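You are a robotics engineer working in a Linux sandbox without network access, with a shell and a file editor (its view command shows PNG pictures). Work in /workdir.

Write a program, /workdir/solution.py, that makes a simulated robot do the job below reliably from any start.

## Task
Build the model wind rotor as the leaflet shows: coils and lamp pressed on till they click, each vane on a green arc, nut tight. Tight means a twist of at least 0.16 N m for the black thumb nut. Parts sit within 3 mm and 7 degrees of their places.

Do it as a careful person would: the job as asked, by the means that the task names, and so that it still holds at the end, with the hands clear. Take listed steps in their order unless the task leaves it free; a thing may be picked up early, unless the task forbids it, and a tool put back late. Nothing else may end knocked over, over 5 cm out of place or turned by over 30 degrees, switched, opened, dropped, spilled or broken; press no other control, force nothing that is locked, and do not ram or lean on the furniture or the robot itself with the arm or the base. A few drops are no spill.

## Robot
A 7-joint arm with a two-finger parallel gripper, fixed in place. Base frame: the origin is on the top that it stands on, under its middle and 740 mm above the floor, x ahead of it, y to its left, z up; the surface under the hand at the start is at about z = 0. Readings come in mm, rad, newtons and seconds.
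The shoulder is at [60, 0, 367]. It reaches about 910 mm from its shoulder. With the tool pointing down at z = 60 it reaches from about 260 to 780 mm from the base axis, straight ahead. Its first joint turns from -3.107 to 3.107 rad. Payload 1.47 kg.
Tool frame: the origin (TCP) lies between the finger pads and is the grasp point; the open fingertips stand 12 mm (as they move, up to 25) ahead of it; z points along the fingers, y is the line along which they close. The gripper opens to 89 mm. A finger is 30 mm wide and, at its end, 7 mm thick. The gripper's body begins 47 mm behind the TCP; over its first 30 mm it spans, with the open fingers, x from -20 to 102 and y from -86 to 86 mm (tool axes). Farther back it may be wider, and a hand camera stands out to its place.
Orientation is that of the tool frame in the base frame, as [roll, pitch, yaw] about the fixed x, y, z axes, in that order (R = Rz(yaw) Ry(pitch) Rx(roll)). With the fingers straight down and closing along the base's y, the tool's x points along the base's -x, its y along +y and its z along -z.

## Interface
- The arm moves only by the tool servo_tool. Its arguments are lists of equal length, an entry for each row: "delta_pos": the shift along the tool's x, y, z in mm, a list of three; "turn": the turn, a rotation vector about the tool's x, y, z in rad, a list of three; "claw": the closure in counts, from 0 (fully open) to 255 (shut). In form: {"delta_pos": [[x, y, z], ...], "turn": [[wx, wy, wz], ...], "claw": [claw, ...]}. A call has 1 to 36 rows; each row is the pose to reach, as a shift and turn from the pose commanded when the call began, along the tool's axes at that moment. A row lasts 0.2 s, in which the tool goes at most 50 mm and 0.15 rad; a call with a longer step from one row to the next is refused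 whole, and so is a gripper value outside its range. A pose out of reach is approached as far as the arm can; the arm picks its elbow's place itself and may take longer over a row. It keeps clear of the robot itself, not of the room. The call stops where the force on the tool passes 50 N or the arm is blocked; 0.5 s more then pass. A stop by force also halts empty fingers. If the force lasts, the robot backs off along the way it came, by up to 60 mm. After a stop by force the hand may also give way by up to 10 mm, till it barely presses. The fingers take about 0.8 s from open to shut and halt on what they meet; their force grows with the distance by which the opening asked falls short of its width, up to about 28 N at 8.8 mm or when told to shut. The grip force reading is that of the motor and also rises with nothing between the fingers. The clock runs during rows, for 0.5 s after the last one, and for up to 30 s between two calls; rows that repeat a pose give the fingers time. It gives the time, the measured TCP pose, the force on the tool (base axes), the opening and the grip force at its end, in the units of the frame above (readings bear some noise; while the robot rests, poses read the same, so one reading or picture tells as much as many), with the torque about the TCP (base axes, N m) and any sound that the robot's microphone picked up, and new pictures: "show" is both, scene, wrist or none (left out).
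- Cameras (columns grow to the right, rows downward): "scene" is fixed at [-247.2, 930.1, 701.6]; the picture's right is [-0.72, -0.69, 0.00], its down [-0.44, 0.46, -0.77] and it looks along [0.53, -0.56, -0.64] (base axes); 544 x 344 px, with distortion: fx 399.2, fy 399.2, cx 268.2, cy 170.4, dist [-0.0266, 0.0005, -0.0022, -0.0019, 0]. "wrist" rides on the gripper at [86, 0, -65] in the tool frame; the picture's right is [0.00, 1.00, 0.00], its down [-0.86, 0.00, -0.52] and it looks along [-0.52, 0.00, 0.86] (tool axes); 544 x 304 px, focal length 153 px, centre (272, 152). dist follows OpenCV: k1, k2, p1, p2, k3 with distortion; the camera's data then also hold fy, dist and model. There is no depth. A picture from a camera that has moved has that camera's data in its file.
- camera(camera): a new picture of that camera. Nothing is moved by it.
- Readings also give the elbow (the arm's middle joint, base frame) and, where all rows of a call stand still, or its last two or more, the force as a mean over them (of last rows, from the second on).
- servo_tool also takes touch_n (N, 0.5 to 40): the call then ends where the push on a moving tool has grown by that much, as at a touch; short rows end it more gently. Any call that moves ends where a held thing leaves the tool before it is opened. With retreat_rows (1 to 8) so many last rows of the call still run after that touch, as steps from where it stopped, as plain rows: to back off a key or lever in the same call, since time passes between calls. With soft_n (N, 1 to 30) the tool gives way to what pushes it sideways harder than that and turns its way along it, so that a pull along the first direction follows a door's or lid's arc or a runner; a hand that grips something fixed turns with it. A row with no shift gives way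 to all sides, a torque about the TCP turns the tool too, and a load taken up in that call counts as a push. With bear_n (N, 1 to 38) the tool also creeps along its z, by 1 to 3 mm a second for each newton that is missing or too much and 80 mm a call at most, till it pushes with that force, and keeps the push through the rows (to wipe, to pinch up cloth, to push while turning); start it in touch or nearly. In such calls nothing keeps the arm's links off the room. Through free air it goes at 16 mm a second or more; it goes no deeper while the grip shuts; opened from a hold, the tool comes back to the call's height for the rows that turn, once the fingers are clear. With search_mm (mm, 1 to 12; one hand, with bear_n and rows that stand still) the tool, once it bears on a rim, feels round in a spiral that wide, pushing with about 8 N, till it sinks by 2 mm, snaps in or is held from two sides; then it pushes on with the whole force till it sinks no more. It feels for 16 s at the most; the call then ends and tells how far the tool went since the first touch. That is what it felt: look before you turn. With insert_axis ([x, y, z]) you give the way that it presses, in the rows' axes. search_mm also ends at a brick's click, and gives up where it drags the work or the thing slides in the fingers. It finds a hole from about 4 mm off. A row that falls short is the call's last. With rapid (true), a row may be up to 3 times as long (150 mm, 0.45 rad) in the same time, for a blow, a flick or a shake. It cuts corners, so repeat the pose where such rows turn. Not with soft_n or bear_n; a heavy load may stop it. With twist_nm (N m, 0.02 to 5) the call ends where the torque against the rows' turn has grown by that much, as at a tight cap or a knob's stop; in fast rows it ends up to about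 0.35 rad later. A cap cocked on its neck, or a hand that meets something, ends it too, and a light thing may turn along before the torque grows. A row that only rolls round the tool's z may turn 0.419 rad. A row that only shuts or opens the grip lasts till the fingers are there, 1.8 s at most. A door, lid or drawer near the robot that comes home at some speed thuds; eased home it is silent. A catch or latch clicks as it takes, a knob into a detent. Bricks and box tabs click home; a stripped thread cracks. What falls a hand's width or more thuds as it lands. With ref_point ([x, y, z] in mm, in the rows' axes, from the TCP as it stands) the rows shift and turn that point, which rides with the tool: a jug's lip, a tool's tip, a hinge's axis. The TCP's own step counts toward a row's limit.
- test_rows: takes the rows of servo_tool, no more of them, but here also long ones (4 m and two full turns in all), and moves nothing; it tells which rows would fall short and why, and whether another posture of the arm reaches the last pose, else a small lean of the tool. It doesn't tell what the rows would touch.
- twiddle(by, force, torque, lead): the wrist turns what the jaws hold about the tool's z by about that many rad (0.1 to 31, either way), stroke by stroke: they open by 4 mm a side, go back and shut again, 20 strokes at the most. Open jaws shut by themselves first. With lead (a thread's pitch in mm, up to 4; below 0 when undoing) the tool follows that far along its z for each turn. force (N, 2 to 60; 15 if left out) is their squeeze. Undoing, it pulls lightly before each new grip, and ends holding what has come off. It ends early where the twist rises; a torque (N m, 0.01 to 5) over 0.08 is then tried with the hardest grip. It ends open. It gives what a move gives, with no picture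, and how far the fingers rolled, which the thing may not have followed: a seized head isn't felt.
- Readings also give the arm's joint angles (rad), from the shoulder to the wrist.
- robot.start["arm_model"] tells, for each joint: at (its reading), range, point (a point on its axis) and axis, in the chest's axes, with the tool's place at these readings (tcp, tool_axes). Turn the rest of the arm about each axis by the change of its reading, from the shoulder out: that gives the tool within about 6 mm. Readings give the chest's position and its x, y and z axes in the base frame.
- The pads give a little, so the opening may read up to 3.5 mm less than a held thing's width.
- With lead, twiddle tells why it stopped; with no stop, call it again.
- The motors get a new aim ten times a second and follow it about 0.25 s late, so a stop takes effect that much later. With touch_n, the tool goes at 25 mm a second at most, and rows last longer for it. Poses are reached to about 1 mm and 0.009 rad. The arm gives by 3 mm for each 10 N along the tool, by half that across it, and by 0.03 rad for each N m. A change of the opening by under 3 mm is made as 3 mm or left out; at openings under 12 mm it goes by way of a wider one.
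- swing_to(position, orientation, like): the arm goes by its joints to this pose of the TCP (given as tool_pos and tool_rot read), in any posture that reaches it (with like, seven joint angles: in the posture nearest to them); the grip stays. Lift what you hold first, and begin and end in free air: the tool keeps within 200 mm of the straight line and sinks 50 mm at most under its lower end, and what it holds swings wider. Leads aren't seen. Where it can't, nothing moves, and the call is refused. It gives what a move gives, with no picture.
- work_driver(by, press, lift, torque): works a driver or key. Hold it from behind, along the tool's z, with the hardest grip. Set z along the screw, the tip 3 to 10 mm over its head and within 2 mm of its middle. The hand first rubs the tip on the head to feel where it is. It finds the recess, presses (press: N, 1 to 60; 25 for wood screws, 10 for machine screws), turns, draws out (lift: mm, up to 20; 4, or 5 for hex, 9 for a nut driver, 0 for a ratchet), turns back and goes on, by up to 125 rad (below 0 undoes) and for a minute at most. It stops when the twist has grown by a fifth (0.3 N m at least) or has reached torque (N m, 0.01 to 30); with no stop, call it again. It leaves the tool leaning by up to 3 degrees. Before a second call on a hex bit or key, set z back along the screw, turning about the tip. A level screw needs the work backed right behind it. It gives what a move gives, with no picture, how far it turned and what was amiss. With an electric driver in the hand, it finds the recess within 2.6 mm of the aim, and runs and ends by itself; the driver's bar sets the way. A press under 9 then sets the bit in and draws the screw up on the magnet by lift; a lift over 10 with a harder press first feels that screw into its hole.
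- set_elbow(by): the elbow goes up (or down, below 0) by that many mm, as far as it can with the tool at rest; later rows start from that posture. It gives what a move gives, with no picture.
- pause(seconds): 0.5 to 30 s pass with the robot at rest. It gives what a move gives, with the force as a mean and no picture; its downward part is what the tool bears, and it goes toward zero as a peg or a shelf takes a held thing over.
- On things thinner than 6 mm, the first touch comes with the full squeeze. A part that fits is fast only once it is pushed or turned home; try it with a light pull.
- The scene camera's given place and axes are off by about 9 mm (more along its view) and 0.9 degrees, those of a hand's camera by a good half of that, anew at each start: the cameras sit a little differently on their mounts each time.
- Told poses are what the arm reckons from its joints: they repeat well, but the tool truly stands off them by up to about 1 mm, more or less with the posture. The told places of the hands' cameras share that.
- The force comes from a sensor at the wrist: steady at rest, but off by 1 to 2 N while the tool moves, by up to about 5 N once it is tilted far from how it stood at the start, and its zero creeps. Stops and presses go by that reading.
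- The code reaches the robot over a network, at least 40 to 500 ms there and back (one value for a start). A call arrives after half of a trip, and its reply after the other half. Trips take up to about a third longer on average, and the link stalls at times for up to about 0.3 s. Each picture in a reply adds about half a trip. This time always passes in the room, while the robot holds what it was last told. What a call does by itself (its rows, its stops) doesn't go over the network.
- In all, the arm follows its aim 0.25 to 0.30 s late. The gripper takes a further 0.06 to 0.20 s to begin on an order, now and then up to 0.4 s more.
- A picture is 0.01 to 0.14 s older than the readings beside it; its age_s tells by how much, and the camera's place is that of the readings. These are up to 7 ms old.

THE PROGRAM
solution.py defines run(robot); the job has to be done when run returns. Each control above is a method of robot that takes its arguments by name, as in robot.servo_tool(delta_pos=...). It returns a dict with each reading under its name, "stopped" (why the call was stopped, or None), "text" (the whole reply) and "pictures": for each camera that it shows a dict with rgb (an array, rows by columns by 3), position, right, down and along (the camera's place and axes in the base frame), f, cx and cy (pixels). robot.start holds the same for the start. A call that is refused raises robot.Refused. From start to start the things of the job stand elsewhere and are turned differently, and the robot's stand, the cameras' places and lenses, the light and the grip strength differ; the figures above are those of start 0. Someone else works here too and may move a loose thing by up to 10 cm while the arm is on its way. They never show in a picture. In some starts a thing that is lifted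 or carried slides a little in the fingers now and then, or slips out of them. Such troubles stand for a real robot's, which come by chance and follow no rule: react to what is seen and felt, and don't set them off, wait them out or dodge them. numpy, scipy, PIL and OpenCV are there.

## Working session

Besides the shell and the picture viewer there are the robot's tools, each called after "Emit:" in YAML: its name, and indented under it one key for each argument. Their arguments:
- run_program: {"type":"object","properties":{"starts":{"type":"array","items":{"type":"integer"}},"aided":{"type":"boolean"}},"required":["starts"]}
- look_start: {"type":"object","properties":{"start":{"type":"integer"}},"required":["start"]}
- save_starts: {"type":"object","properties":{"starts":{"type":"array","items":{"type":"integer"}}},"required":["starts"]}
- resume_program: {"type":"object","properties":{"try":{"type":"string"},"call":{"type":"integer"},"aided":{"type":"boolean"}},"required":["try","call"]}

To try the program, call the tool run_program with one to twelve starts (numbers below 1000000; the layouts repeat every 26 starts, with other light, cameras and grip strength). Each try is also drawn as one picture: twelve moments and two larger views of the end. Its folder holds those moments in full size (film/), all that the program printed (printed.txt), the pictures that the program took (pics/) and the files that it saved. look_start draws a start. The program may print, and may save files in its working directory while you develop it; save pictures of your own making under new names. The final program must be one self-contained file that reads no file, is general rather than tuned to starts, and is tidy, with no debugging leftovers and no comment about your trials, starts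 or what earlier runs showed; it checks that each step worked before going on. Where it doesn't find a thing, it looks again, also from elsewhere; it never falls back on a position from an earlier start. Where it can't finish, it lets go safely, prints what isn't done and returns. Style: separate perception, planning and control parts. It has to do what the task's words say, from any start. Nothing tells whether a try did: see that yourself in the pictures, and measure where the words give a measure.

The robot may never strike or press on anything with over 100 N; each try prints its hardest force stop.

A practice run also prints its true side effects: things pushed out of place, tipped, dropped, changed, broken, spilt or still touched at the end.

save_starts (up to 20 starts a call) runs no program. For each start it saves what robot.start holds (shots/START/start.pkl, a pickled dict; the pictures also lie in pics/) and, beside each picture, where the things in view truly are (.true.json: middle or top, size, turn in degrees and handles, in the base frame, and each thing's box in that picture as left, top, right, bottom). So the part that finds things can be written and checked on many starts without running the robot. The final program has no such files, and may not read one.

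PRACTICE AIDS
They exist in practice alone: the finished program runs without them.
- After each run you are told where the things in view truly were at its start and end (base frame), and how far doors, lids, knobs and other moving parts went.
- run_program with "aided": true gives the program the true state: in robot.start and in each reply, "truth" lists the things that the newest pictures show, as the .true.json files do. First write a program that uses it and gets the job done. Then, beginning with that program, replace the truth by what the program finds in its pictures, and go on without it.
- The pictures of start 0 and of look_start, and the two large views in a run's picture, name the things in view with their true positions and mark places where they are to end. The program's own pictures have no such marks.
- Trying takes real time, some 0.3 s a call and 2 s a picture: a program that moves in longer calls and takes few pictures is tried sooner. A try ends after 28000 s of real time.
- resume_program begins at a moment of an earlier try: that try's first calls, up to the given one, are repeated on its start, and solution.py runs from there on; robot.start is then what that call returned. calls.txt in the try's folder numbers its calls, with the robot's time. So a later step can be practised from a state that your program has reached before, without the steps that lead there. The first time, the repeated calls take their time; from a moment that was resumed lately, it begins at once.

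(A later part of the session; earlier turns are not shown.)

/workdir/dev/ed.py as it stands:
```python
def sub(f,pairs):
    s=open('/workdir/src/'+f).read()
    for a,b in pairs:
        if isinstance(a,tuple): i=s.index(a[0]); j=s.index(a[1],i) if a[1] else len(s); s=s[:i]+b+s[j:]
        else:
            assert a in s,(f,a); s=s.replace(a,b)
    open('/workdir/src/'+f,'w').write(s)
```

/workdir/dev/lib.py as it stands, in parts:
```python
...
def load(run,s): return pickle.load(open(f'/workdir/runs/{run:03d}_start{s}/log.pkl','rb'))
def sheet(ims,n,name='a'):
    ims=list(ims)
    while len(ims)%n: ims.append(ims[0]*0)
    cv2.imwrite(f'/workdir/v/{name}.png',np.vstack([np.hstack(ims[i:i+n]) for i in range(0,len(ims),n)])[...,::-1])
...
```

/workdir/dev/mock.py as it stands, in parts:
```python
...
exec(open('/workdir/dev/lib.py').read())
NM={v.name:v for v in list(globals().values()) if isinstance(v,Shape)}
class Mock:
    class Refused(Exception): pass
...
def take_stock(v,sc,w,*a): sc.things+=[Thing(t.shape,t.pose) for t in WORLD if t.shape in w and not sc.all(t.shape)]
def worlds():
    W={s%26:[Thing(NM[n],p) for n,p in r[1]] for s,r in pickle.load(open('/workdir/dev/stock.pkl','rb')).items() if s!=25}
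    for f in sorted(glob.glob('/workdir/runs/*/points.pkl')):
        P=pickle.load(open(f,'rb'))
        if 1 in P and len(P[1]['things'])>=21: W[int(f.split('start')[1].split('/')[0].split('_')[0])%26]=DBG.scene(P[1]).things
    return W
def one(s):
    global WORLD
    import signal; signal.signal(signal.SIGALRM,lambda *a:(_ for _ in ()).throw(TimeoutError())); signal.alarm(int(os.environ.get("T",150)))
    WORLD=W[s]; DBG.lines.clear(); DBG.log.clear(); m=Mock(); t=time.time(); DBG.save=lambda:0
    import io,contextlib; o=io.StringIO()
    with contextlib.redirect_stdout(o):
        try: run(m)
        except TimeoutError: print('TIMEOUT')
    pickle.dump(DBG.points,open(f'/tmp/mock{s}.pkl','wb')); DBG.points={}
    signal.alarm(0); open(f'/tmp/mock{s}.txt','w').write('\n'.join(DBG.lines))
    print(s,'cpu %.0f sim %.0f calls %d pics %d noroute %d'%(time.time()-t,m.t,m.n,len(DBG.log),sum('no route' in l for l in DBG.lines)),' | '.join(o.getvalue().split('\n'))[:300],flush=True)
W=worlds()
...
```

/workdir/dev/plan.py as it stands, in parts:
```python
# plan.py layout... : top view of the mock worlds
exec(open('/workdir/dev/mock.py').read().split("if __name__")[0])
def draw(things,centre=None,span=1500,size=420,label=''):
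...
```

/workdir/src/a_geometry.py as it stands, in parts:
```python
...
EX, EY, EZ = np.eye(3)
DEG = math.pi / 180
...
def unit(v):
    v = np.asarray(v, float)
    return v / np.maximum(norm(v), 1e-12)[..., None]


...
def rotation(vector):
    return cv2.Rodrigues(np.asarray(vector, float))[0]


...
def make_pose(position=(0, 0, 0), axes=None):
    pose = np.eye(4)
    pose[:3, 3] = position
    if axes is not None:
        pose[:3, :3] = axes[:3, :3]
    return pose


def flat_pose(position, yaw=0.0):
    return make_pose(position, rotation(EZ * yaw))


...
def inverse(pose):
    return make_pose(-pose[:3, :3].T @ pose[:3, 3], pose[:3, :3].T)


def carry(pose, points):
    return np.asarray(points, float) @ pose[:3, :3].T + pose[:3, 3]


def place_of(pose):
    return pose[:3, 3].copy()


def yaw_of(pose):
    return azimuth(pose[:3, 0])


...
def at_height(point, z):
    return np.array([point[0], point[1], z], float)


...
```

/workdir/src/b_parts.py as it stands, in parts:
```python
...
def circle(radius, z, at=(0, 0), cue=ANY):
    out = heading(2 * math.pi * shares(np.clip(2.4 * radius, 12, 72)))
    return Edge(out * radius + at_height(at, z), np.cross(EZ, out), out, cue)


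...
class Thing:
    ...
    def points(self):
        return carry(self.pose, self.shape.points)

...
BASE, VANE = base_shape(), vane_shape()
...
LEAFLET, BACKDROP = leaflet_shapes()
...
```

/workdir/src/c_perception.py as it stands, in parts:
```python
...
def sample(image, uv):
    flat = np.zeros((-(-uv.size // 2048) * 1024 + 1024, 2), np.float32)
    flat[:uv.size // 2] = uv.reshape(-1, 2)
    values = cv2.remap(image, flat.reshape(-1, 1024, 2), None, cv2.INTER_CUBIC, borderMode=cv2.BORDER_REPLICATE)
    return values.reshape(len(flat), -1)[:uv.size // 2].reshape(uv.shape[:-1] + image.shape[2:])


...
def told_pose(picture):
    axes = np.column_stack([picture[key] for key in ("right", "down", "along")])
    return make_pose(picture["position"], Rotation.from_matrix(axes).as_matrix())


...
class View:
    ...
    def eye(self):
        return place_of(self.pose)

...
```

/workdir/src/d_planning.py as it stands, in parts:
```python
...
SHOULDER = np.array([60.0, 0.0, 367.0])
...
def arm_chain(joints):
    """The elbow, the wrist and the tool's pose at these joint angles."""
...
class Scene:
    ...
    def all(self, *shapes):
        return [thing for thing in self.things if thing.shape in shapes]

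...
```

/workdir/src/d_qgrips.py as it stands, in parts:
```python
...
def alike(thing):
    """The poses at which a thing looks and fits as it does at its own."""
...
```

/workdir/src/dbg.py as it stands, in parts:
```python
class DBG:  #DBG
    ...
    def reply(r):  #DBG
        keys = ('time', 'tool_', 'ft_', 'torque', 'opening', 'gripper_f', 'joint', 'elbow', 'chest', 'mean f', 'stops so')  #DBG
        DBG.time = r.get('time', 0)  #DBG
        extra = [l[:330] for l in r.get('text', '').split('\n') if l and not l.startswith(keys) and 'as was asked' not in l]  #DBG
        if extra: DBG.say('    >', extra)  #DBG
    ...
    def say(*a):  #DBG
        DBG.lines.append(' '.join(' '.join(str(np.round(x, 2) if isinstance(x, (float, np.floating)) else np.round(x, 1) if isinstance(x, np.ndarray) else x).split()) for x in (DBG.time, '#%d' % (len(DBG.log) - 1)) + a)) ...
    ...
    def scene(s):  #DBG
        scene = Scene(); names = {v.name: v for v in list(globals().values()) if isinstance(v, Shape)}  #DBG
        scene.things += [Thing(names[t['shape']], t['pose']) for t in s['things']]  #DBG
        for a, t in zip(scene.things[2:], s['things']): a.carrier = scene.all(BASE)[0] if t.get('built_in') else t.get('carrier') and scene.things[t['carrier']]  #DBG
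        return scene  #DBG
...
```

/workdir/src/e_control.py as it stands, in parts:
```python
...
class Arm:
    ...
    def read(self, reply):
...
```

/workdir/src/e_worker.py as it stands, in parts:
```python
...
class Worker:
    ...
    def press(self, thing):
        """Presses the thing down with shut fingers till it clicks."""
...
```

```bash
cd /workdir && python3 - <<'EOF'
exec(open('dev/ed.py').read())
sub('dbg.py',[("'stops so')","'stops so', 'hardest press')")])
EOF
cat > dev/say.sh <<'EOF'
#!/bin/bash
# say.sh run start [width]
grep -v -e 'refit base' -e 'refit vane board' -e 'refit disc board' -e "> \['hardest press[^,]*,[^,]*$" /workdir/runs/$(printf %03d $1)_start$2/say.txt | sed "s/, 'hardest press[^']*'//; s/; the commanded pose is now the measured one//; s/the tool went since the first touch/went/; s/, 'stopped in row 2: it sank and bears again, or is held from two sides'/ SANK/; s/np.float64//g; s/np.True_/U/g; s/np.False_/L/g; s/array//g; s/\.\([ ]\|\]\)/\1/g; s/\[ /[/g; s/^\([0-9]*\)\.[0-9]/\1/" | cut -c1-${3:-170}
EOF
grep -n -e leant -e 'STOPPED' -e 'swing refused' -e 'force on the tool' -e 'passed' runs/017_start*/say.txt | cut -c1-290
```

```text
runs/017_start1/say.txt:105:613.4 #64 > ['the forearm leant on something, up to 11 N']
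runs/017_start1/say.txt:106:614.4 #64 > ['the forearm leant on something, up to 39 N', 'hardest press of base, trunk or arm so far: 38 N', 'stopped: the arm was blocked; the commanded pose is now the measured one']
runs/017_start1/say.txt:108:615.5 #64 > ['the forearm leant on something, up to 57 N', 'hardest press of base, trunk or arm so far: 56 N', 'stopped in row 3: the arm was blocked (forearm on something outside); the commanded pose is now the measured one']
runs/017_start1/say.txt:166:687.5 #75 > ['the forearm leant on something, up to 57 N', 'hardest press of base, trunk or arm so far: 56 N', 'stopped: the arm was blocked (forearm on something outside); the commanded pose is now the measured one']
runs/017_start1/say.txt:168:688.6 #75 > ['the forearm leant on something, up to 55 N', 'hardest press of base, trunk or arm so far: 56 N', 'stopped in row 3: the arm was blocked (forearm on something outside); the commanded pose is now the measured one']
runs/017_start1/say.txt:170:690.3 #76 > ['the forearm leant on something, up to 8 N', 'hardest press of base, trunk or arm so far: 56 N']
runs/017_start11/say.txt:24:185.8 #28 swing refused it found no way there; nothing moved [ 0. 0.3 0.1 2.7 1.3 -0.9 -0.1] [ 0.1 0.4 0. 2.5 0.7 -0.1 0.8]
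runs/017_start12/say.txt:29:294.3 #37 swing refused it found no way there; nothing moved [-0.9 0.9 2.1 2.6 2.4 -1.3 -2.8] [-0.1 -0.6 0. 2.9 0. 0.8 -0.8]
runs/017_start12/say.txt:30:298.4 #37 swing refused it found no way there; nothing moved [-1.4 1. 1.9 2.6 2.1 -1.2 -2.7] [-0.9 -0.3 0. 2.9 0. 0.5 -0.8]
runs/017_start12/say.txt:31:302.6 #37 swing refused it found no way there; nothing moved [-2.1 1. 1.6 2.6 1.9 -1.1 -2.6] [-1.6 0. 0. 3. 0. 0.1 -0.8]
runs/017_start13/say.txt:130:661.6 #129 > ['the forearm leant on something, up to 9 N']
runs/017_start13/say.txt:132:663.1 #130 > ['the forearm leant on something, up to 14 N']
runs/017_start13/say.txt:133:666.3 #130 > ['the forearm leant on something, up to 24 N', 'stopped in row 8: the arm was blocked (forearm on something outside); the commanded pose is now the measured one']
runs/017_start13/say.txt:136:667.6 #130 > ['the forearm leant on something, up to 8 N']
runs/017_start13/say.txt:146:687.9 #135 > ['the forearm leant on something, up to 22 N']
runs/017_start13/say.txt:147:688.8 #135 > ['the forearm leant on something, up to 27 N']
runs/017_start13/say.txt:148:689.8 #135 > ['the forearm leant on something, up to 44 N', 'hardest press of base, trunk or arm so far: 32 N', 'stopped in row 1: the arm was blocked (forearm on something outside); the commanded pose is now the measured one']
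runs/017_start13/say.txt:149:690.8 #135 > ['the forearm leant on something, up to 29 N', 'hardest press of base, trunk or arm so far: 32 N', 'stopped in row 2: the arm was blocked (forearm on something outside); the commanded pose is now the measured one']
runs/017_start13/say.txt:169:712.0 #139 > ['the forearm leant on something, up to 11 N', 'hardest press of base, trunk or arm so far: 32 N']
runs/017_start13/say.txt:170:714.1 #139 > ['the forearm leant on something, up to 17 N', 'hardest press of base, trunk or arm so far: 32 N']
runs/017_start13/say.txt:172:715.9 #140 > ['the forearm leant on something, up to 26 N', 'hardest press of base, trunk or arm so far: 32 N', 'stopped in row 3: the arm was blocked; the commanded pose is now the measured one']
runs/017_start13/say.txt:173:716.8 #140 > ['the forearm leant on something, up to 23 N', 'hardest press of base, trunk or arm so far: 32 N']
runs/017_start13/say.txt:174:717.8 #140 > ['the forearm leant on something, up to 25 N', 'hardest press of base, trunk or arm so far: 32 N']
runs/017_start13/say.txt:175:718.8 #140 > ['the forearm leant on something, up to 27 N', 'hardest press of base, trunk or arm so far: 32 N']
runs/017_start13/say.txt:178:720.1 #140 > ['the forearm leant on something, up to 12 N', 'hardest press of base, trunk or arm so far: 32 N']
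runs/017_start5/say.txt:26:308.5 #47 swing refused it found no way there; nothing moved [1.2 0.1 0. 2.7 0.6 0. 0.3] [ 1.4 0.5 0. 3. 1.3 -1. 0.4]
runs/017_start5/say.txt:28:313.0 #47 swing refused it found no way there; nothing moved [ 1.2 0.5 0.1 3. 1.3 -1.1 0.4] [1.2 0.1 0. 2.7 0.6 0.1 1.1]
runs/017_start5/say.txt:108:863.0 #107 > ['the forearm leant on something, up to 25 N', 'stopped in row 3: the arm was blocked (forearm on something outside); the commanded pose is now the measured one']
runs/017_start5/say.txt:109:863.0 #107 STOPPED True [347.3 51.8 213.2] [ 0.5 -0.8 -0.3] [-0.6 -0. -0.8] [347.3 51.9 152.5] [-0.6 0.8 -0.5] h-base 28.1
runs/017_start7/say.txt:102:759.0 #58 > ['the forearm leant on something, up to 59 N', 'hardest press of base, trunk or arm so far: 39 N', 'stopped: the arm was blocked; the commanded pose is now the measured one']
runs/017_start7/say.txt:104:760.4 #58 > ['the forearm leant on something, up to 53 N', 'hardest press of base, trunk or arm so far: 53 N', 'stopped in row 3: the arm was blocked (forearm on something outside); the commanded pose is now the measured one']
runs/017_start7/say.txt:106:763.4 #59 > ['the forearm leant on something, up to 8 N', 'hardest press of base, trunk or arm so far: 53 N']
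runs/017_start7/say.txt:152:856.9 #67 swing refused it found no way there; nothing moved [ 1.6 0.5 -0.1 2.2 1.3 -0.5 -0.5] [ 1. 0.6 0. 1.9 0.9 0.5 -0. ]
runs/017_start9/say.txt:97:621.8 #65 > ['stopped in row 1: the force on the tool passed its limit at 50 N (the readings are from after the stop); the commanded pose is now the measured one']
runs/017_start9/say.txt:104:654.9 #68 > ['the forearm leant on something, up to 54 N', 'hardest press of base, trunk or arm so far: 40 N', 'stopped: the arm was blocked; the commanded pose is now the measured one']
runs/017_start9/say.txt:106:656.1 #68 > ['the forearm leant on something, up to 55 N', 'hardest press of base, trunk or arm so far: 54 N', 'stopped in row 3: the arm was blocked (forearm on something outside); the commanded pose is now the measured one']
runs/017_start9/say.txt:108:658.2 #69 > ['the forearm leant on something, up to 6 N', 'hardest press of base, trunk or arm so far: 54 N']
runs/017_start9/say.txt:165:760.0 #77 swing refused it found no way there; nothing moved [ 1.3 -0.1 0.1 2.9 1.4 -0.7 -0.3] [1. 0.3 0. 2.3 0.9 0.4 0.1]
runs/017_start9/say.txt:237:849.2 #87 swing refused it found no way there; nothing moved [ 1.5 0.3 0. 2.6 1.4 -0.7 -0.4] [ 1.2 0.4 0. 2.2 1. 0.1 -0.1]
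```

```bash
cd /workdir && dev/say.sh 17 9 200 | sed -n '/^1659/,$p' | head -50; dev/say.sh 17 3 200 | sed -n '/== 14 green/,$p' | head -42
```

```text
1659 #178 > ['went: [-0.8, 1.5, -0.5]']
1659 #178 search [-0.3 0.8 4.7] [0 -4.8 4.3]
1659 #178 SETBACK the green plate didn't go on
1665 #179 load [32, 43, 43, 41] [0.2 0.1 0.6] [-0.4 1.3 3.5] ERR[-0.9 -0.4 0.7] yaw -18.8 tilt 2
1674 #180 load [42, 44, 43, 42] [-0.4 0.1 -0.4] [0.4 0.1 -0.4] ERR[0.5 -0.3 0.6] yaw -19.5 tilt 0
1679 #180 sink -3 False [-1.2 0.8 0.1] [-0.4 0.5 0.6]
1689 #181 refit magnet disc 0.45 0.52 [-0.1 0.3 -0 ] -0.62 ERR[-2.5 0.8 0 ] yaw -4.8 tilt 0
1689 #181 refit white plate 0.32 0.66 [1.7 -0.3 0 ] 6.6 ERR[-0.1 0.3 0 ] yaw -0.0 tilt 0
1689 #181 round vane 1 0.67 [-3.5 -0.1 -0 ] ERR[-4.9 0.2 0 ] yaw -17.2 tilt 0
1699 #183 inspect green plate -> green plate 0.61 [48.8 380.8 9 ] [-1.2 0.8 0 ] level ERR[-0.2 -0.2 0 ] yaw 0.5 tilt 0
1702 #184 pre 0.6 ERR[-0.3 -0.3 0 ] yaw 0.4 tilt 0 [1.6 0.3 -0 2.5 0.4 0.4 0.8] cost 0.3 0.3
1708 #184 gripped 28.1 [0.3 0.2 -0 ] [-0.7 -0.1 0.3]
1711 #184 > ['hardest press of base, trunk or arm so far: 54 N', 'stopped in row 2: the held thing left the tool']
1711 #184 SETBACK a part slipped out of the fingers
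1724 #189 candidates [(([49., 380., 15]), U, (0.41)), (([49., 380., 15]), U, (0.41)), (([51., 377., 15]), U, (0.23)), (([325., 355., 15]), U, (0.21)), (([-144., 420., 9]), U, (0.19))]
1733 #191 inspect green plate -> green plate 0.68 [49.2 379.9 9.3] [0 -0.1 -5.2] level ERR[-0.8 -0.1 0.3] yaw -0.5 tilt 0
1735 #192 pre 0.62 ERR[-0.7 -0.1 0.3] yaw -0.5 tilt 0 [1.5 0.3 0 2.5 0.4 0.4 0.8] cost 0.3 0.3
1741 #192 gripped 28.1 [-0.1 -0.2 0.3] [-0.5 0 0.2]
1751 #193 load [65, 65, 64, 63] [0.2 0.2 -0 ] [-0 0.1 -0.3] ERR[-0.1 0.4 -0.3] yaw 0.5 tilt 0
1751 #193 refit white plate 0.74 0.88 [-0.3 0.5 0 ] 0.0 ERR[-0.4 0.8 0 ] yaw -0.0 tilt 0
1754 #193 sink 9.5 False [-0.1 -0.2 41.6] [-0.3 0.6 -0.7]
1761 #193 > ['went: [-0.4, 0.0, -28.6]' SANK]
1761 #193 search [-0.3 -0 -0.9] [-0.5 0.6 0.7]
1764 #193 sink -1.5 False [-0.2 -0 -0.9] [-0.4 0 0.4]
1773 #195 refit white plate 0.0 0.0 [0 0 0] 0.0 ERR[1.6 1.3 0 ] yaw 0.4 tilt 0
1773 #195 review 0.69 [-2.3 -0.4 -0.6] -0.51 ERR[1.6 0.3 1 ] yaw 0.4 tilt 0
1773 #195 ===== 15 collar
1782 #197 inspect collar -> collar 0.71 [261.9 428.5 10.5] [0.2 0.4 -0 ] level ERR[-0.1 -0.5 -0.5] tilt 0
1787 #198 pre 0.59 ERR[-0.1 -0.5 -0.5] tilt 0 [1.1 0.5 -0 2.2 0 0.4 1.1] cost 0.0 0.0
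1795 #198 gripped 21.9 [0.3 0 0.3] [-0.5 0.3 0.5]
1803 #199 load [58, 47, 46, 37] [-0 0 0.1] [0 -0 0] ERR[0 -0.9 -0.1] tilt 1
1803 #199 refit green plate 0.65 0.69 [-0.1 -0.4 -0 ] -0.02 ERR[-0.8 -0.6 1 ] yaw -0.1 tilt 0
1806 #199 sink -1.5 False [0.2 0.1 -1.1] [-0.5 0.1 0.7]
1815 #201 refit green plate 0.57 0.64 [-0 0.5 -0 ] 0.06 ERR[-0.8 -0.1 1 ] yaw -0.0 tilt 0
1815 #201 review 0.61 [-0 -0.2 -0.8] -0.0 ERR[0.2 0.9 0.5] tilt 0
1815 #201 ===== 16 thumb nut
1823 #203 inspect thumb nut -> thumb nut 0.6 [403.6 235.5 7.5] [0.1 -0 -0 ] level 
1829 #204 pre 0.47  [0.5 0.4 0 2.4 0.8 0.5 0.8] cost 0.33 0.33
1835 #204 gripped 28.1 [0.2 -0.3 0.3] [-0.5 -0.1 0.8]
1842 #205 load [72, 58, 58, 57] [0 -0 -0.1] [-0 -0 -0] 
1848 #205 sink -3 False [-0 0.6 0.5] [-0.2 0.2 1.2]
1856 #207 inspect thumb nut -> thumb nut 0.7 [139.4 440.5 6.6] [-0.6 0.5 -6.4]  
1856 #207 SETBACK the thumb nut can't be taken
1863 #209 round thumb nut 2 0.68 [-0.1 -0.4 4.1] 
1868 #211 inspect thumb nut -> thumb nut 0.67 [139.6 440.3 6.9] [0.3 0.2 -3.8]  
1868 #211 SETBACK the thumb nut can't be taken
1876 #213 round thumb nut 2 0.7 [-0.6 -0.3 4.4] 
1881 #215 inspect thumb nut -> thumb nut 0.67 [139.4 440.1 6.9] [0.4 0.1 -4.4]  
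1881 #215 SETBACK the thumb nut can't be taken
1889 #217 round thumb nut 2 0.67 [-0.5 0.1 4.4] 
1058 #101 ===== 14 green plate
1066 #103 inspect green plate -> green plate 0.75 [384.3 -238.9 15 ] [0.6 -0.2 0 ] level ERR[0.3 1.1 -0 ] yaw 0.4 tilt 0
1073 #104 pre 0.78 ERR[0.2 1.1 0 ] yaw 0.4 tilt 0 [-0.6 0.3 0 2.5 -0 0.3 -0.4] cost 0.0 0.0
1080 #104 gripped 26.8 [-0 -0.1 -0.7] [0.3 0.5 0.8]
1090 #105 load [40, 44, 43, 47] [-0 -0.4 0.6] [-0 0.3 9.2] ERR[0.5 0.1 0.5] yaw -5.9 tilt 0
1090 #105 refit white plate 0.85 0.85 [0 -0 -0] 0.0 ERR[0.5 1 0 ] yaw -0.1 tilt 0
1093 #105 sink 9.5 False [0.4 -0.3 41.8] [-0.1 -0.1 -0.9]
1102 #105 > ['went: [-1.1, 0.0, -0.1]' SANK]
1102 #105 search [-0.2 -0.3 5 ] [0.6 -0.3 0.7]
1104 #105 sink -1.5 False [0.7 -0.2 5.1] [0.7 -0.1 1.1]
1111 #105 > ['went: [-0.4, -0.9, 0.0]' SANK]
1111 #105 search [0.4 -1.2 5.1] [0.1 0.5 1.2]
1114 #105 sink -1.5 False [0.8 -0.2 5.1] [0.1 0.6 0.8]
1131 #105 > ['went: [-1.2, -0.6, -0.1]']
1131 #105 search [-0.2 -1.1 5 ] [5 5.3 3.3]
1135 #105 sink -1.5 False [-0.3 -0.5 8.3] [3.9 -2.1 -1.3]
1153 #105 > ['went: [0.9, -0.4, -0.1]']
1153 #105 search [0.1 -0.6 4.8] [-0.1 -0.1 6.5]
1157 #105 sink -1.5 False [0.1 0.1 6 ] [2.6 -3.3 -0.7]
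1174 #105 > ['went: [-0.2, -0.2, -0.1]']
1174 #105 search [0.1 -0.1 4.9] [1.6 -0.8 5.2]
1178 #105 sink -1.5 False [-0.2 -0.4 7.9] [3.2 -1.9 -1.3]
1195 #105 > ['went: [0.3, 0.2, -0.1]']
1195 #105 search [-0.1 -0.2 4.6] [0.3 -1.8 6.5]
1195 #105 SETBACK the green plate didn't go on
1201 #106 load [25, 43, 42, 67] [-1.3 0.2 0.7] [0.1 -0.5 12.8] ERR[0.7 0.2 0.3] yaw -0.4 tilt 0
1211 #108 refit magnet disc 0.0 0.0 [0 0 0] 0.0 ERR[1.4 1.2 -0 ] yaw -5.5 tilt 0
1211 #108 refit white plate 0.0 0.0 [0 0 0] 0.0 ERR[0.5 1 0 ] yaw -6.1 tilt 0
1221 #109 load [68, 67, 66, 65] [-0 0 0] [-0 -0.1 0 ] ERR[0.5 0.3 0.3] yaw -0.2 tilt 0
1221 #109 refit white plate 0.85 0.87 [-0.3 0.1 0 ] 0.0 ERR[0.2 1.1 0 ] yaw -6.1 tilt 0
1224 #109 sink 9.5 False [0 0 28.3] [-0.3 0.2 0.5]
1230 #109 > ['went: [-0.2, -1.0, -22.8]' SANK]
1230 #109 search [-0.3 -0.8 5.2] [0.4 0.6 0.4]
1234 #109 sink -1.5 False [-0.1 -1.1 5.3] [0.4 0.7 0.4]
1251 #109 > ['went: [0.0, 1.3, -0.2]']
1251 #109 search [0.3 0.1 4.9] [-0.9 -1.6 7 ]
1255 #109 sink -1.5 False [-0.6 -0.3 5 ] [1 0 0.2]
1272 #109 > ['went: [-0.1, -1.0, 0.0]']
1272 #109 search [-0.2 -1 5.1] [7.6 7.5 1 ]
1276 #109 sink -1.5 False [-0.6 -0.4 7.7] [1.1 0.1 -0.7]
1294 #109 > ['went: [-0.2, -0.8, 0.0]']
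1294 #109 search [-0.1 -0.7 4.9] [1.7 5.2 3.5]
```

```bash
cd /workdir && head -5 runs/017_start1/calls.txt | cut -c1-300; awk '{print}' runs/017_start1/calls.txt | grep -E ' 6(0[5-9]|1[0-9])\.[0-9]' | cut -c1-300; dev/say.sh 17 1 200 | sed -n '/== 9 spacer/,/== 11/p' | head -30; python3 - <<'EOF'
import pickle,numpy as np
np.set_printoptions(precision=2,suppress=True,linewidth=170)
for s,ii in ((1,(63,64,65,75,76)),(7,(58,59)),(9,(68,69)),(13,(129,130,135,139,140)),(5,(107,108))):
    L=pickle.load(open(f'runs/017_start{s}/log.pkl','rb'))
    for i in ii: print(s,i,L[i]['tag'],L[i]['time'],L[i]['pose'][:3,3],L[i]['pose'][:3,2],L[i]['q'])
EOF
```

```text
1 0.0 s camera
2 1.5 s swing_to
3 3.8 s swing_to
4 3.9 s test_rows
5 3.9 s camera
492 605.6 s servo_tool
493 607.9 s servo_tool
494 609.0 s servo_tool
495 610.2 s servo_tool
496 611.8 s servo_tool
497 613.4 s swing_to
498 614.4 s swing_to
499 615.5 s servo_tool
500 615.5 s camera
501 615.7 s test_rows
502 617.4 s servo_tool
503 617.5 s camera
594 #63 ===== 9 spacer tube
603 #64 pre 0.66 ERR[0.6 -0.1 0.5] tilt 0 [-0.7 0.9 -0 1.3 0 1.5 0 ] cost 0.0 0.0
610 #64 gripped 16.7 [0.3 0 0.4] [0.3 -0.2 -0.5]
613 #64 > ['the forearm leant on something, up to 11 N']
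614 #64 > ['the forearm leant on something, up to 39 N', 'stopped: the arm was blocked']
614 #64 SETBACK the arm was stopped on its way
615 #64 > ['the forearm leant on something, up to 57 N', 'stopped in row 3: the arm was blocked (forearm on something outside)']
615 #65 load [69, 63, 62, 61] [-0 0.1 0.1] [0 0 -0] ERR[0.6 0.5 -0.7] tilt 1
620 #67 refit magnet disc 0.44 0.61 [-0.2 -0.7 0 ] -1.86 ERR[1 -1.3 -0 ] yaw -0.3 tilt 0
620 #67 refit white plate 0.47 0.85 [-0.1 1.8 0 ] -0.05 ERR[0.8 0.2 -0 ] yaw 0.5 tilt 0
626 #68 load [79, 77, 76, 75] [-0 -0.2 0.3] [-0 0 0] ERR[0.6 0.1 0.3] tilt 2
630 #68 sink -1.5 False [0.3 0.3 99.9] [0.1 -0.3 0.1]
639 #68 > ['went: [-0.5, -0.2, -70.1]']
639 #68 search [0 0.6 29.7] [0.1 -0.4 -1.1]
642 #68 sink -1.5 False [0.4 0.7 0.3] [-0.2 -0.1 -0.3]
652 #70 review 0.71 [-0 -0 -0.7] 0.0 ERR[0.9 0.3 0.5] tilt 0
652 #70 ===== 10 vane
659 #72 inspect vane -> vane 0.67 [417.6 342.3 16.1] [-1.5 -0.4 -1.1]  ERR[-0.4 0.3 0.1] yaw -0.1 tilt 90
664 #74 inspect vane -> vane 0.78 [312.3 500.3 16.4] [-0 -0 -0.8]  ERR[0.3 0.3 -0.6] yaw -0.5 tilt 99
671 #75 pre 0.82 ERR[0.2 0.3 -0.8] yaw -0.5 tilt 99 [1 0.7 -0.1 2.3 -0.6 -0.5 0.2] cost 0.21 0.19
677 #75 touched [-0 0.4 -0.6] [0.4 -0.1 -0.4]
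680 #75 gripped 43.7 [-0.2 0.2 -0.1] [0 -0.3 -0.8]
687 #75 > ['the forearm leant on something, up to 57 N', 'stopped: the arm was blocked (forearm on something outside)']
687 #75 SETBACK the arm was stopped on its way
688 #75 > ['the forearm leant on something, up to 55 N', 'stopped in row 3: the arm was blocked (forearm on something outside)']
688 #76 load [67, 80, 80, 79] [-0.1 -0.1 -0.5] [-0.4 0.7 -0.5] ERR[-1.1 -0.5 -0.6] yaw -4.9 tilt 176
690 #76 > ['the forearm leant on something, up to 8 N']
700 #79 load [68, 82, 82, 80] [-0 -1.2 0.2] [0.3 -0.1 2.5] ERR[-2 -0.1 -0.3] yaw -4.4 tilt 179
700 #79 refit holes 0.76 0.79 [0.2 0.2 -0 ] 0.0 
704 #79 sink -1.5 False [-1.8 0.8 3 ] [-0.7 -0.7 0.5]
1 63 review 594.2 [309.2 -31.5 219.8] [-0. -0. -1.] [-0.12 -0.64 -0.01  2.93 -0.01  0.86 -1.75]
1 64 pre 603.1 [ 443.1 -344.9  120.5] [-0.38  0.39 -0.84] [-0.73  0.9  -0.02  1.3   0.04  1.51  0.02]
1 65 pre 615.5 [ 445.  -123.   245.6] [-0.54  0.13 -0.83] [-0.29  0.36  0.    1.81 -0.03  1.56 -0.05]
1 75 pre 671.3 [307.  474.7  80. ] [ 0.14  0.57 -0.81] [ 0.96  0.67 -0.05  2.34 -0.56 -0.52  0.21]
1 76 pre 688.6 [364.8 284.8 291.3] [-0.66 -0.02 -0.75] [ 0.55  0.36 -0.01  1.72  0.34  1.71  0.47]
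7 58 pre 744.7 [ 407.6 -365.8  120.6] [-0.38  0.38 -0.84] [-0.79  0.86 -0.02  1.37  0.01  1.49 -0.02]
7 59 pre 760.4 [ 456.5 -121.6  244.9] [-0.54  0.13 -0.83] [-0.28  0.4   0.    1.76 -0.03  1.58 -0.03]
9 68 pre 642.7 [ 421.2 -333.8  120.7] [-0.38  0.39 -0.84] [-0.74  0.82 -0.02  1.45  0.03  1.45  0.02]
9 69 pre 656.1 [ 454.8 -115.8  242.5] [-0.54  0.13 -0.83] [-0.27  0.38 -0.01  1.79 -0.02  1.56 -0.02]
13 129 inspect 654.4 [243.9 297.3  98.5] [-0. -0. -1.] [ 0.92  0.15  0.09  2.68 -0.04  0.31 -1.67]
13 130 pre 661.6 [211.4 287.2  77.6] [-0.14  0.68 -0.72] [ 0.39  0.71 -0.    2.82 -1.06 -0.9  -0.14]
13 135 pre 686.4 [211.6 281.3  77.5] [-0.14  0.7  -0.7 ] [ 0.31  0.75  0.02  2.82 -1.08 -0.92 -0.21]
13 139 inspect 704.4 [179.1 259.3  84.4] [ 0. -0. -1.] [ 1.24  0.07 -0.09  2.89  0.02  0.17 -0.01]
13 140 pre 714.1 [202.8 281.9  73.8] [-0.2   0.79 -0.58] [ 0.21  0.93  0.02  2.73 -1.24 -1.02 -0.61]
5 107 refresh 855.1 [277.2 -27.2 170.3] [-0. -0. -1.] [-0.13 -0.65  0.01  3.1   0.01  0.69 -1.76]
5 108 refresh 866.7 [340.7  91.4 169.8] [-0. -0. -1.] [ 0.31 -0.28  0.    2.85  0.    0.57  1.7 ]
```

View /workdir/runs/017_start1/film.png

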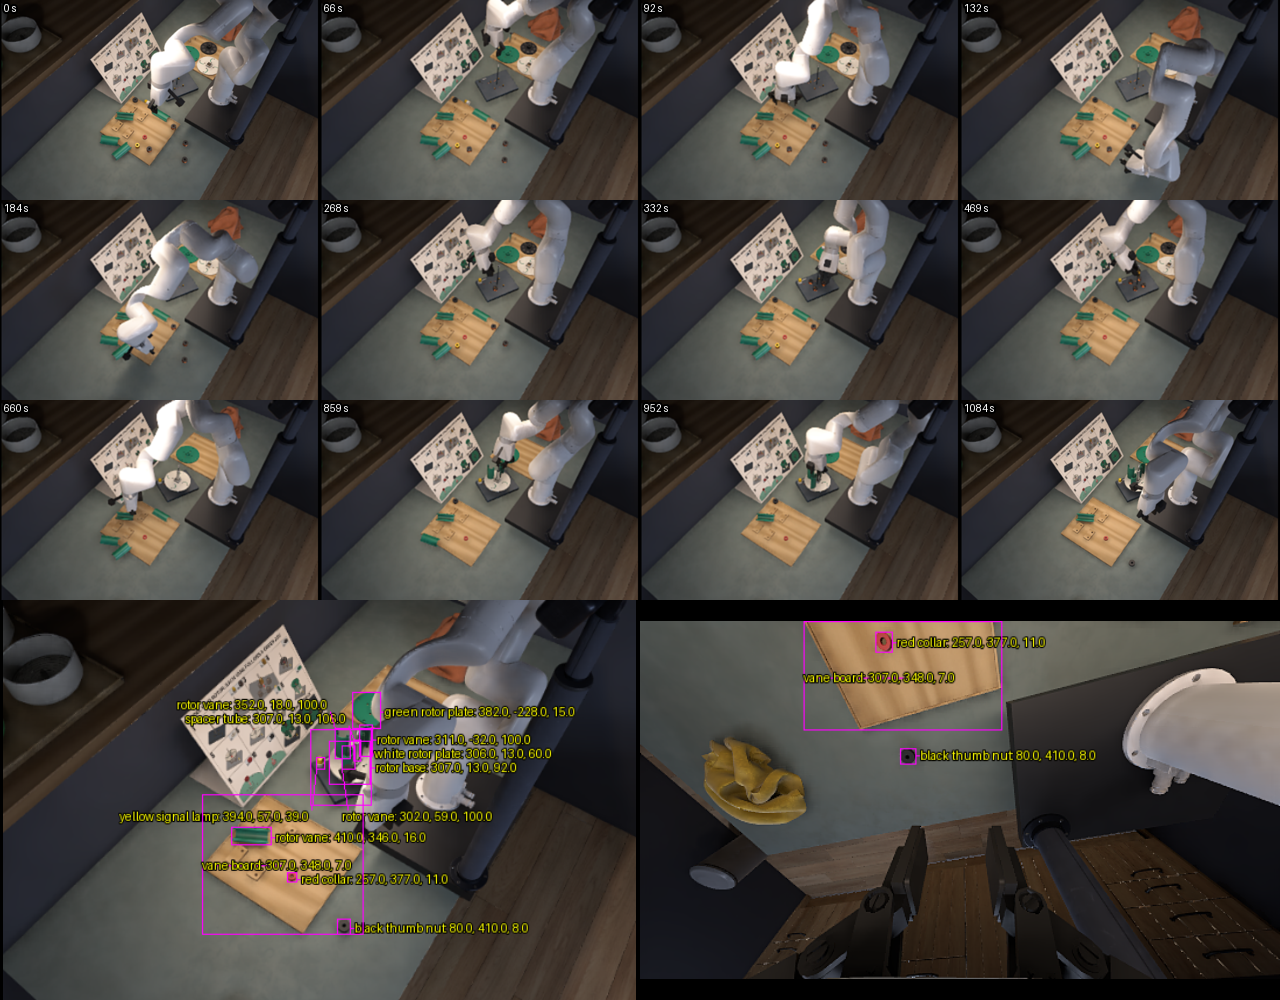

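```bash
cd /workdir && cat dev/lib.py; cat > /tmp/a.py <<'EOF'
exec(open('/workdir/dev/lib.py').read())
for s,ii in ((1,(65,76)),(7,(59,)),(9,(69,)),(13,(130,135,140))):
    L=pickle.load(open(f'runs/017_start{s}/log.pkl','rb')); P=pickle.load(open(f'runs/017_start{s}/points.pkl','rb')); sc=DBG.scene(P[1])
    lf=sc.all(LEAFLET)[0]; b=sc.all(BASE)[0]
    for i in ii:
        e,w,T=arm_chain(L[i]['q']); print(s,i,'elbow',e,'wrist',w,'| leaflet frame e',carry(inverse(lf.pose),e),'w',carry(inverse(lf.pose),w),'top',carry(inverse(lf.pose),carry(T,(0,0,-247))),'base',place_of(b.pose))
EOF
python3 /tmp/a.py
```

```text
import pickle,sys,glob,time
sys.path.insert(0,'/workdir/dev')
_f=['a_geometry','dbg']+sorted(g[13:-3] for g in glob.glob('/workdir/src/[b-z]_*.py'))
for _n in _f: exec(compile(open(f'/workdir/src/{_n}.py').read(),f'/workdir/src/{_n}.py','exec'))
def load(run,s): return pickle.load(open(f'/workdir/runs/{run:03d}_start{s}/log.pkl','rb'))
def sheet(ims,n,name='a'):
    ims=list(ims)
    while len(ims)%n: ims.append(ims[0]*0)
    cv2.imwrite(f'/workdir/v/{name}.png',np.vstack([np.hstack(ims[i:i+n]) for i in range(0,len(ims),n)])[...,::-1])
def swivel(q):
    e,w,T=arm_chain(q); a=unit(w-SHOULDER); up=unit(EZ-a*a[2]); e=e-SHOULDER
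    return math.atan2(e@np.cross(a,up),e@up)
SETS=[(11,s) for s in (2,6,16,25)]+[(12,s) for s in (26,27,29,31,34,37,38,43)]
SH=dict(base=BASE,bearing=BEARING,magnet=DISC,white=WHITE_PLATE,green=GREEN_PLATE,tube=TUBE,collar=COLLAR,coil=COIL,nut=NUT,lamp=LAMP); SH['rotor vane']=VANE; SH['vane board']=VANE_BOARD
def shape_of(name):
    for k,s in SH.items():
        if k in name: return s
def getviews(run,s):
    L=load(run,s); cam=Camera(L[0],L[0]['pose']); V=[]
    for i,l in enumerate(L):
        v=View(cam,l,l['opening']); v.tag=l['tag']; v.truth=l['truth']; v.i=i; V.append(v)
    return cam,V
def truths(V):
    T={}
    for v in V:
        for t in v.truth or []: T.setdefault((t['name'],tuple(t['centre'])),t)
    return list(T.values())
def flat_thing(t): return Thing(shape_of(t['name']),flat_pose(at_height(t['centre'],t['foot_top_z'][0]),t['yaw']*DEG))
def crop(v,thing,size=200,label='',dots=True,pad=5,others=(),gamma=.7):
    u=v.project(carry(thing.pose,thing.shape.points)); lo,hi=u.min(0).clip(0,544)-pad,u.max(0).clip(0,[544,304])+pad; c=(lo+hi)/2; s=size/(hi-lo).max()
    im=cv2.warpAffine(v.rgb,np.array([[s,0,size/2-s*c[0]],[0,s,size/2-s*c[1]]]),(size,size),flags=cv2.INTER_CUBIC)
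    im=(255*(im.clip(0,255)/255.)**gamma).astype('u1')
    if dots:
        for p in v.project(v.outline(thing,others)[0]):
            x,y=np.round((p-c)*s+size/2).astype(int)
            if 0<=x<size and 0<=y<size: im[y:y+1+(size>250),x:x+1+(size>250)]=(255,0,255)
    cv2.putText(im,label,(2,12),0,.4,(255,255,0)); return im
1 65 elbow [206.55 -44.37 622.27] wrist [ 519.16 -138.26  492.77] | leaflet frame e [ 113.6  -290.79  622.26] w [213.14  20.07 492.77] top [232.33  80.09 450.27] base [309.39  13.28  -0.  ]
1 76 elbow [190.95  80.34 621.96] wrist [478.32 255.26 521.32] | leaflet frame e [ -11.37 -304.13  621.96] w [-181.06  -13.63  521.32] top [-214.66   37.18  475.87] base [309.39  13.28  -0.  ]
7 59 elbow [215.08 -44.93 617.07] wrist [ 530.51 -135.57  492.16] | leaflet frame e [ 134.43 -273.79  617.07] w [226.02  41.36 492.17] top [243.6  101.87 449.67] base [300.18  86.24   0.  ]
9 69 elbow [212.68 -42.36 618.99] wrist [ 526.88 -130.8   489.5 ] | leaflet frame e [ 130.41 -280.79  618.99] w [216.19  34.14 489.5 ] top [232.81  95.1  447.26] base [345.45  56.88  -0.  ]
13 130 elbow [273.09  87.17 555.67] wrist [220.93  65.2  209.1 ] | leaflet frame e [  58.15 -214.81  555.67] w [  79.01 -267.43  209.1 ] top [  24.89 -241.16  255.54] base [303.96  81.77   0.  ]
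13 135 elbow [286.11  72.95 546.32] wrist [216.72  55.32 202.54] | leaflet frame e [  72.65 -202.1   546.32] w [  88.81 -271.85  202.54] top [  37.38 -240.97  249.21] base [303.96  81.77   0.  ]
13 140 elbow [319.47  57.9  500.89] wrist [218.39  40.7  165.03] | leaflet frame e [  88.41 -169.07  500.89] w [ 103.46 -270.49  165.03] top [  58.81 -235.6   215.69] base [303.96  81.77   0.  ]
```

```bash
cd /workdir
cat > /tmp/a.py <<'EOF'
exec(open('/workdir/dev/lib.py').read())
ims=[]
for s in (1,7,11,5):
    st=pickle.load(open(f'shots/{s}/start.pkl','rb')); p=st['pictures']['scene']
    P=pickle.load(open(f'runs/017_start{s}/points.pkl','rb')); sc=DBG.scene(P[1]); lf=sc.all(LEAFLET)[0]
    T=told_pose(p); print(s,carry(inverse(lf.pose),place_of(T)),place_of(lf.pose),yaw_of(lf.pose)/DEG)
    im=(255*(p['rgb']/255.)**.55).astype('u1').copy()
    def pr(X):
        l=carry(inverse(T),carry(lf.pose,X)); return l[:,:2]/l[:,2:]*p['f']+[p['cx'],p['cy']],l[:,2]
    for y,z,c in ((-80,650,(255,0,255)),(-80,600,(0,255,255)),(200,0,(255,255,0))):
        uv,d=pr(np.array([(x,y,z) for x in range(-900,900,15)]))
        for u in uv[d>50]: cv2.circle(im,tuple(map(int,u)),1,c,-1)
    ims.append(cv2.resize(im,(640,404)))
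sheet(ims,2)
for s,ii in ((1,(65,76)),(7,(59,)),(9,(69,)),(13,(130,135,140))):
    L=pickle.load(open(f'runs/017_start{s}/log.pkl','rb')); P=pickle.load(open(f'runs/017_start{s}/points.pkl','rb')); sc=DBG.scene(P[1]); b=sc.all(BASE)[0]
    for i in ii:
        q=L[i]['q']; e,w,T=arm_chain(q); R=np.eye(3)
        for ax,a in zip((EZ,EY,EZ,EY,EZ),q): R=R@rotation(ax*a)
        print(s,i,'shaft top in link5',(at_height(b.middle,185)-w)@R)
EOF
python3 /tmp/a.py
```

```text
1 [-754.63 -600.44 1204.2 ] [495.23  74.48   0.  ] -88.96095918999607
7 [-650.28 -493.78  912.2 ] [488.46  90.33  -0.  ] -89.82556718561483
11 [-622.45 -593.67  901.3 ] [ 408.7  -282.62    0.  ] -135.01661989854372
5 [-597.08 -588.44  917.3 ] [425.64 -36.91   0.  ] -89.37342684853238
1 65 shaft top in link5 [389.65  95.31 -27.91]
1 76 shaft top in link5 [ 362.06 -253.37  -70.15]
7 59 shaft top in link5 [408.07 160.58 -65.47]
9 69 shaft top in link5 [376.08 138.65 -14.16]
13 130 shaft top in link5 [-28.54 -82.8   -8.8 ]
13 135 shaft top in link5 [-39.89 -80.93 -21.84]
13 140 shaft top in link5 [-42.86 -60.09 -62.91]
```

View /workdir/v/a.png

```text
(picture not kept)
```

```bash
cd /workdir && cat > /tmp/a.py <<'EOF'
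exec(open('/workdir/dev/lib.py').read())
import json
rays=[]
for s in range(26):
    st=pickle.load(open(f'shots/{s}/start.pkl','rb')); p=st['pictures']['scene']
    tr=[t for f in glob.glob(f'shots/{s}/pics/*.true.json') for t in (lambda j: j if isinstance(j,list) else j.get('things',j))(json.load(open(f))) if 'leaflet' in t['name']]
    if not tr: print(s,'no leaflet'); continue
    lf=flat_pose(at_height(tr[0]['centre'],0),tr[0]['yaw']*DEG)@make_pose((0,-96,0))
    T=told_pose(p); eye=carry(inverse(lf),place_of(T)); im=p['rgb'].astype(np.float32); warm=np.log((im[...,0]+5)/(im[...,2]+5))
    def val(z):
        l=carry(inverse(T),carry(lf,[(x,-80,z) for x in range(-900,900,5)])); uv=l[:,:2]/l[:,2:]; uv=uv*(1+p['dist'][0]*(uv**2).sum(1))[:,None]*p['f']+[p['cx'],p['cy']]
        ok=(l[:,2]>50)&(uv>2).all(1)&(uv<[540,340]).all(1)&(abs(l[:,:2]/l[:,2:])<1.2).all(1); return np.where(ok,sample(warm,uv),np.nan)
    zs=np.arange(500,720,2.); sc=[]
    for z in zs:
        d=val(z+5)-val(z-5); sc.append(np.nanmedian(d) if np.isfinite(d).sum()>12 else 0)
    k=np.argmax(sc); print(s,eye,zs[k],round(sc[k],2),'robot y',carry(inverse(lf),SHOULDER)[:2],tr[0]['yaw'])
    if sc[k]>.2: rays.append((eye[1:],np.array([-80,zs[k]])))
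A=np.array([unit(b-a)[::-1]*[1,-1] for a,b in rays]); B=np.array([n@b for n,(a,b) in zip(A,rays)])
x=np.linalg.lstsq(A,B,rcond=None)[0]; print(x,A@x-B)
EOF
python3 /tmp/a.py
```

```text
0 no leaflet
1 no leaflet
2 no leaflet
3 no leaflet
4 no leaflet
5 no leaflet
6 no leaflet
7 no leaflet
8 no leaflet
9 no leaflet
10 no leaflet
11 no leaflet
12 no leaflet
13 no leaflet
14 no leaflet
15 no leaflet
16 no leaflet
17 no leaflet
18 no leaflet
19 no leaflet
20 no leaflet
21 no leaflet
22 no leaflet
23 no leaflet
24 no leaflet
25 no leafletTraceback (most recent call last):
  File "/tmp/a.py", line 19, in <module>
    x=np.linalg.lstsq(A,B,rcond=None)[0]; print(x,A@x-B)
      ~~~~~~~~~~~~~~~^^^^^^^^^^^^^^^^
    _assert_2d(a, b)
    ~~~~~~~~~~^^^^^^
    raise LinAlgError('%d-dimensional array given. Array must be '
            'two-dimensional' % a.ndim)
numpy.linalg.LinAlgError: 1-dimensional array given. Array must be two-dimensional
```

```bash
cd /workdir && python3 - <<'EOF'
s=open('dev/mock.py').read(); i=s.index('def worlds():'); j=s.index('def one(s):')
open('dev/lib.py','a').write("NM={v.name:v for v in list(globals().values()) if isinstance(v,Shape)}\n"+s[i:j]+"def points(run,s): return pickle.load(open(f'/workdir/runs/{run:03d}_start{s}/points.pkl','rb'))\n")
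open('dev/mock.py','w').write(s[:i]+s[j:])
a=open('/tmp/a.py').read(); i=a.index('    tr=[t'); j=a.index('    T=told')
a=a[:i]+"    if s not in W: continue\n    lf=[t for t in W[s] if t.shape is LEAFLET][0].pose\n"+a[j:]
a=a.replace('rays=[]','rays=[]; W=worlds()').replace("tr[0]['yaw'])","place_of(lf),round(yaw_of(lf)/DEG))")
open('/tmp/a.py','w').write(a)
EOF
python3 /tmp/a.py
```

```text
0 [-693.02 -746.99  701.6 ] 514.0 0 robot y [ 229.33 -417.24] [482.7 219.1   0. ] -91
1 [-754.63 -600.44 1204.2 ] 620.0 0.5 robot y [  66.58 -436.51] [495.23  74.48   0.  ] -89
2 [-779.59 -497.66  709.3 ] 554.0 0.03 robot y [ -10.23 -427.21] [487.22  -9.87   0.  ] -90
3 [-666.59 -488.06  856.1 ] 668.0 0.46 robot y [  39.02 -428.56] [488.42  40.48  -0.  ] -90
5 [-597.08 -588.44  917.3 ] 606.0 0.0 robot y [ -40.91 -365.21] [425.64 -36.91   0.  ] -89
6 [-665.16 -673.94  787.6 ] 562.0 0.02 robot y [ 247.47 -446.83] [ 551.05 -140.58   -0.  ] -135
7 [-650.28 -493.78  912.2 ] 642.0 0.47 robot y [  89.02 -428.73] [488.46  90.33  -0.  ] -90
8 [-676.4  -523.41  867.  ] 656.0 0.26 robot y [ 232.8  -489.81] [ 291.34 -490.5     0.  ] 180
11 [-622.45 -593.67  901.3 ] 648.0 0.02 robot y [  46.85 -446.4 ] [ 408.7  -282.62    0.  ] -135
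12 [-754.04 -571.34  767.8 ] 588.0 0.01 robot y [ 120.06 -432.59] [491.99 122.22   0.  ] -90
13 [-900.88 -738.2  1100.7 ] 674.0 0.49 robot y [ 140.79 -429.71] [486.63 149.87   0.  ] -89
16 [-798.23 -752.59 1084.3 ] 662.0 0.4 robot y [  40.08 -379.84] [440.06  37.93   0.  ] -90
17 [-806.84 -558.53  693.3 ] 526.0 0.01 robot y [  89.29 -429.43] [489.41  89.39  -0.  ] -90
[-143.11  695.73] [ -3.25   1.23 -10.48  -8.76  16.09   4.99]
```

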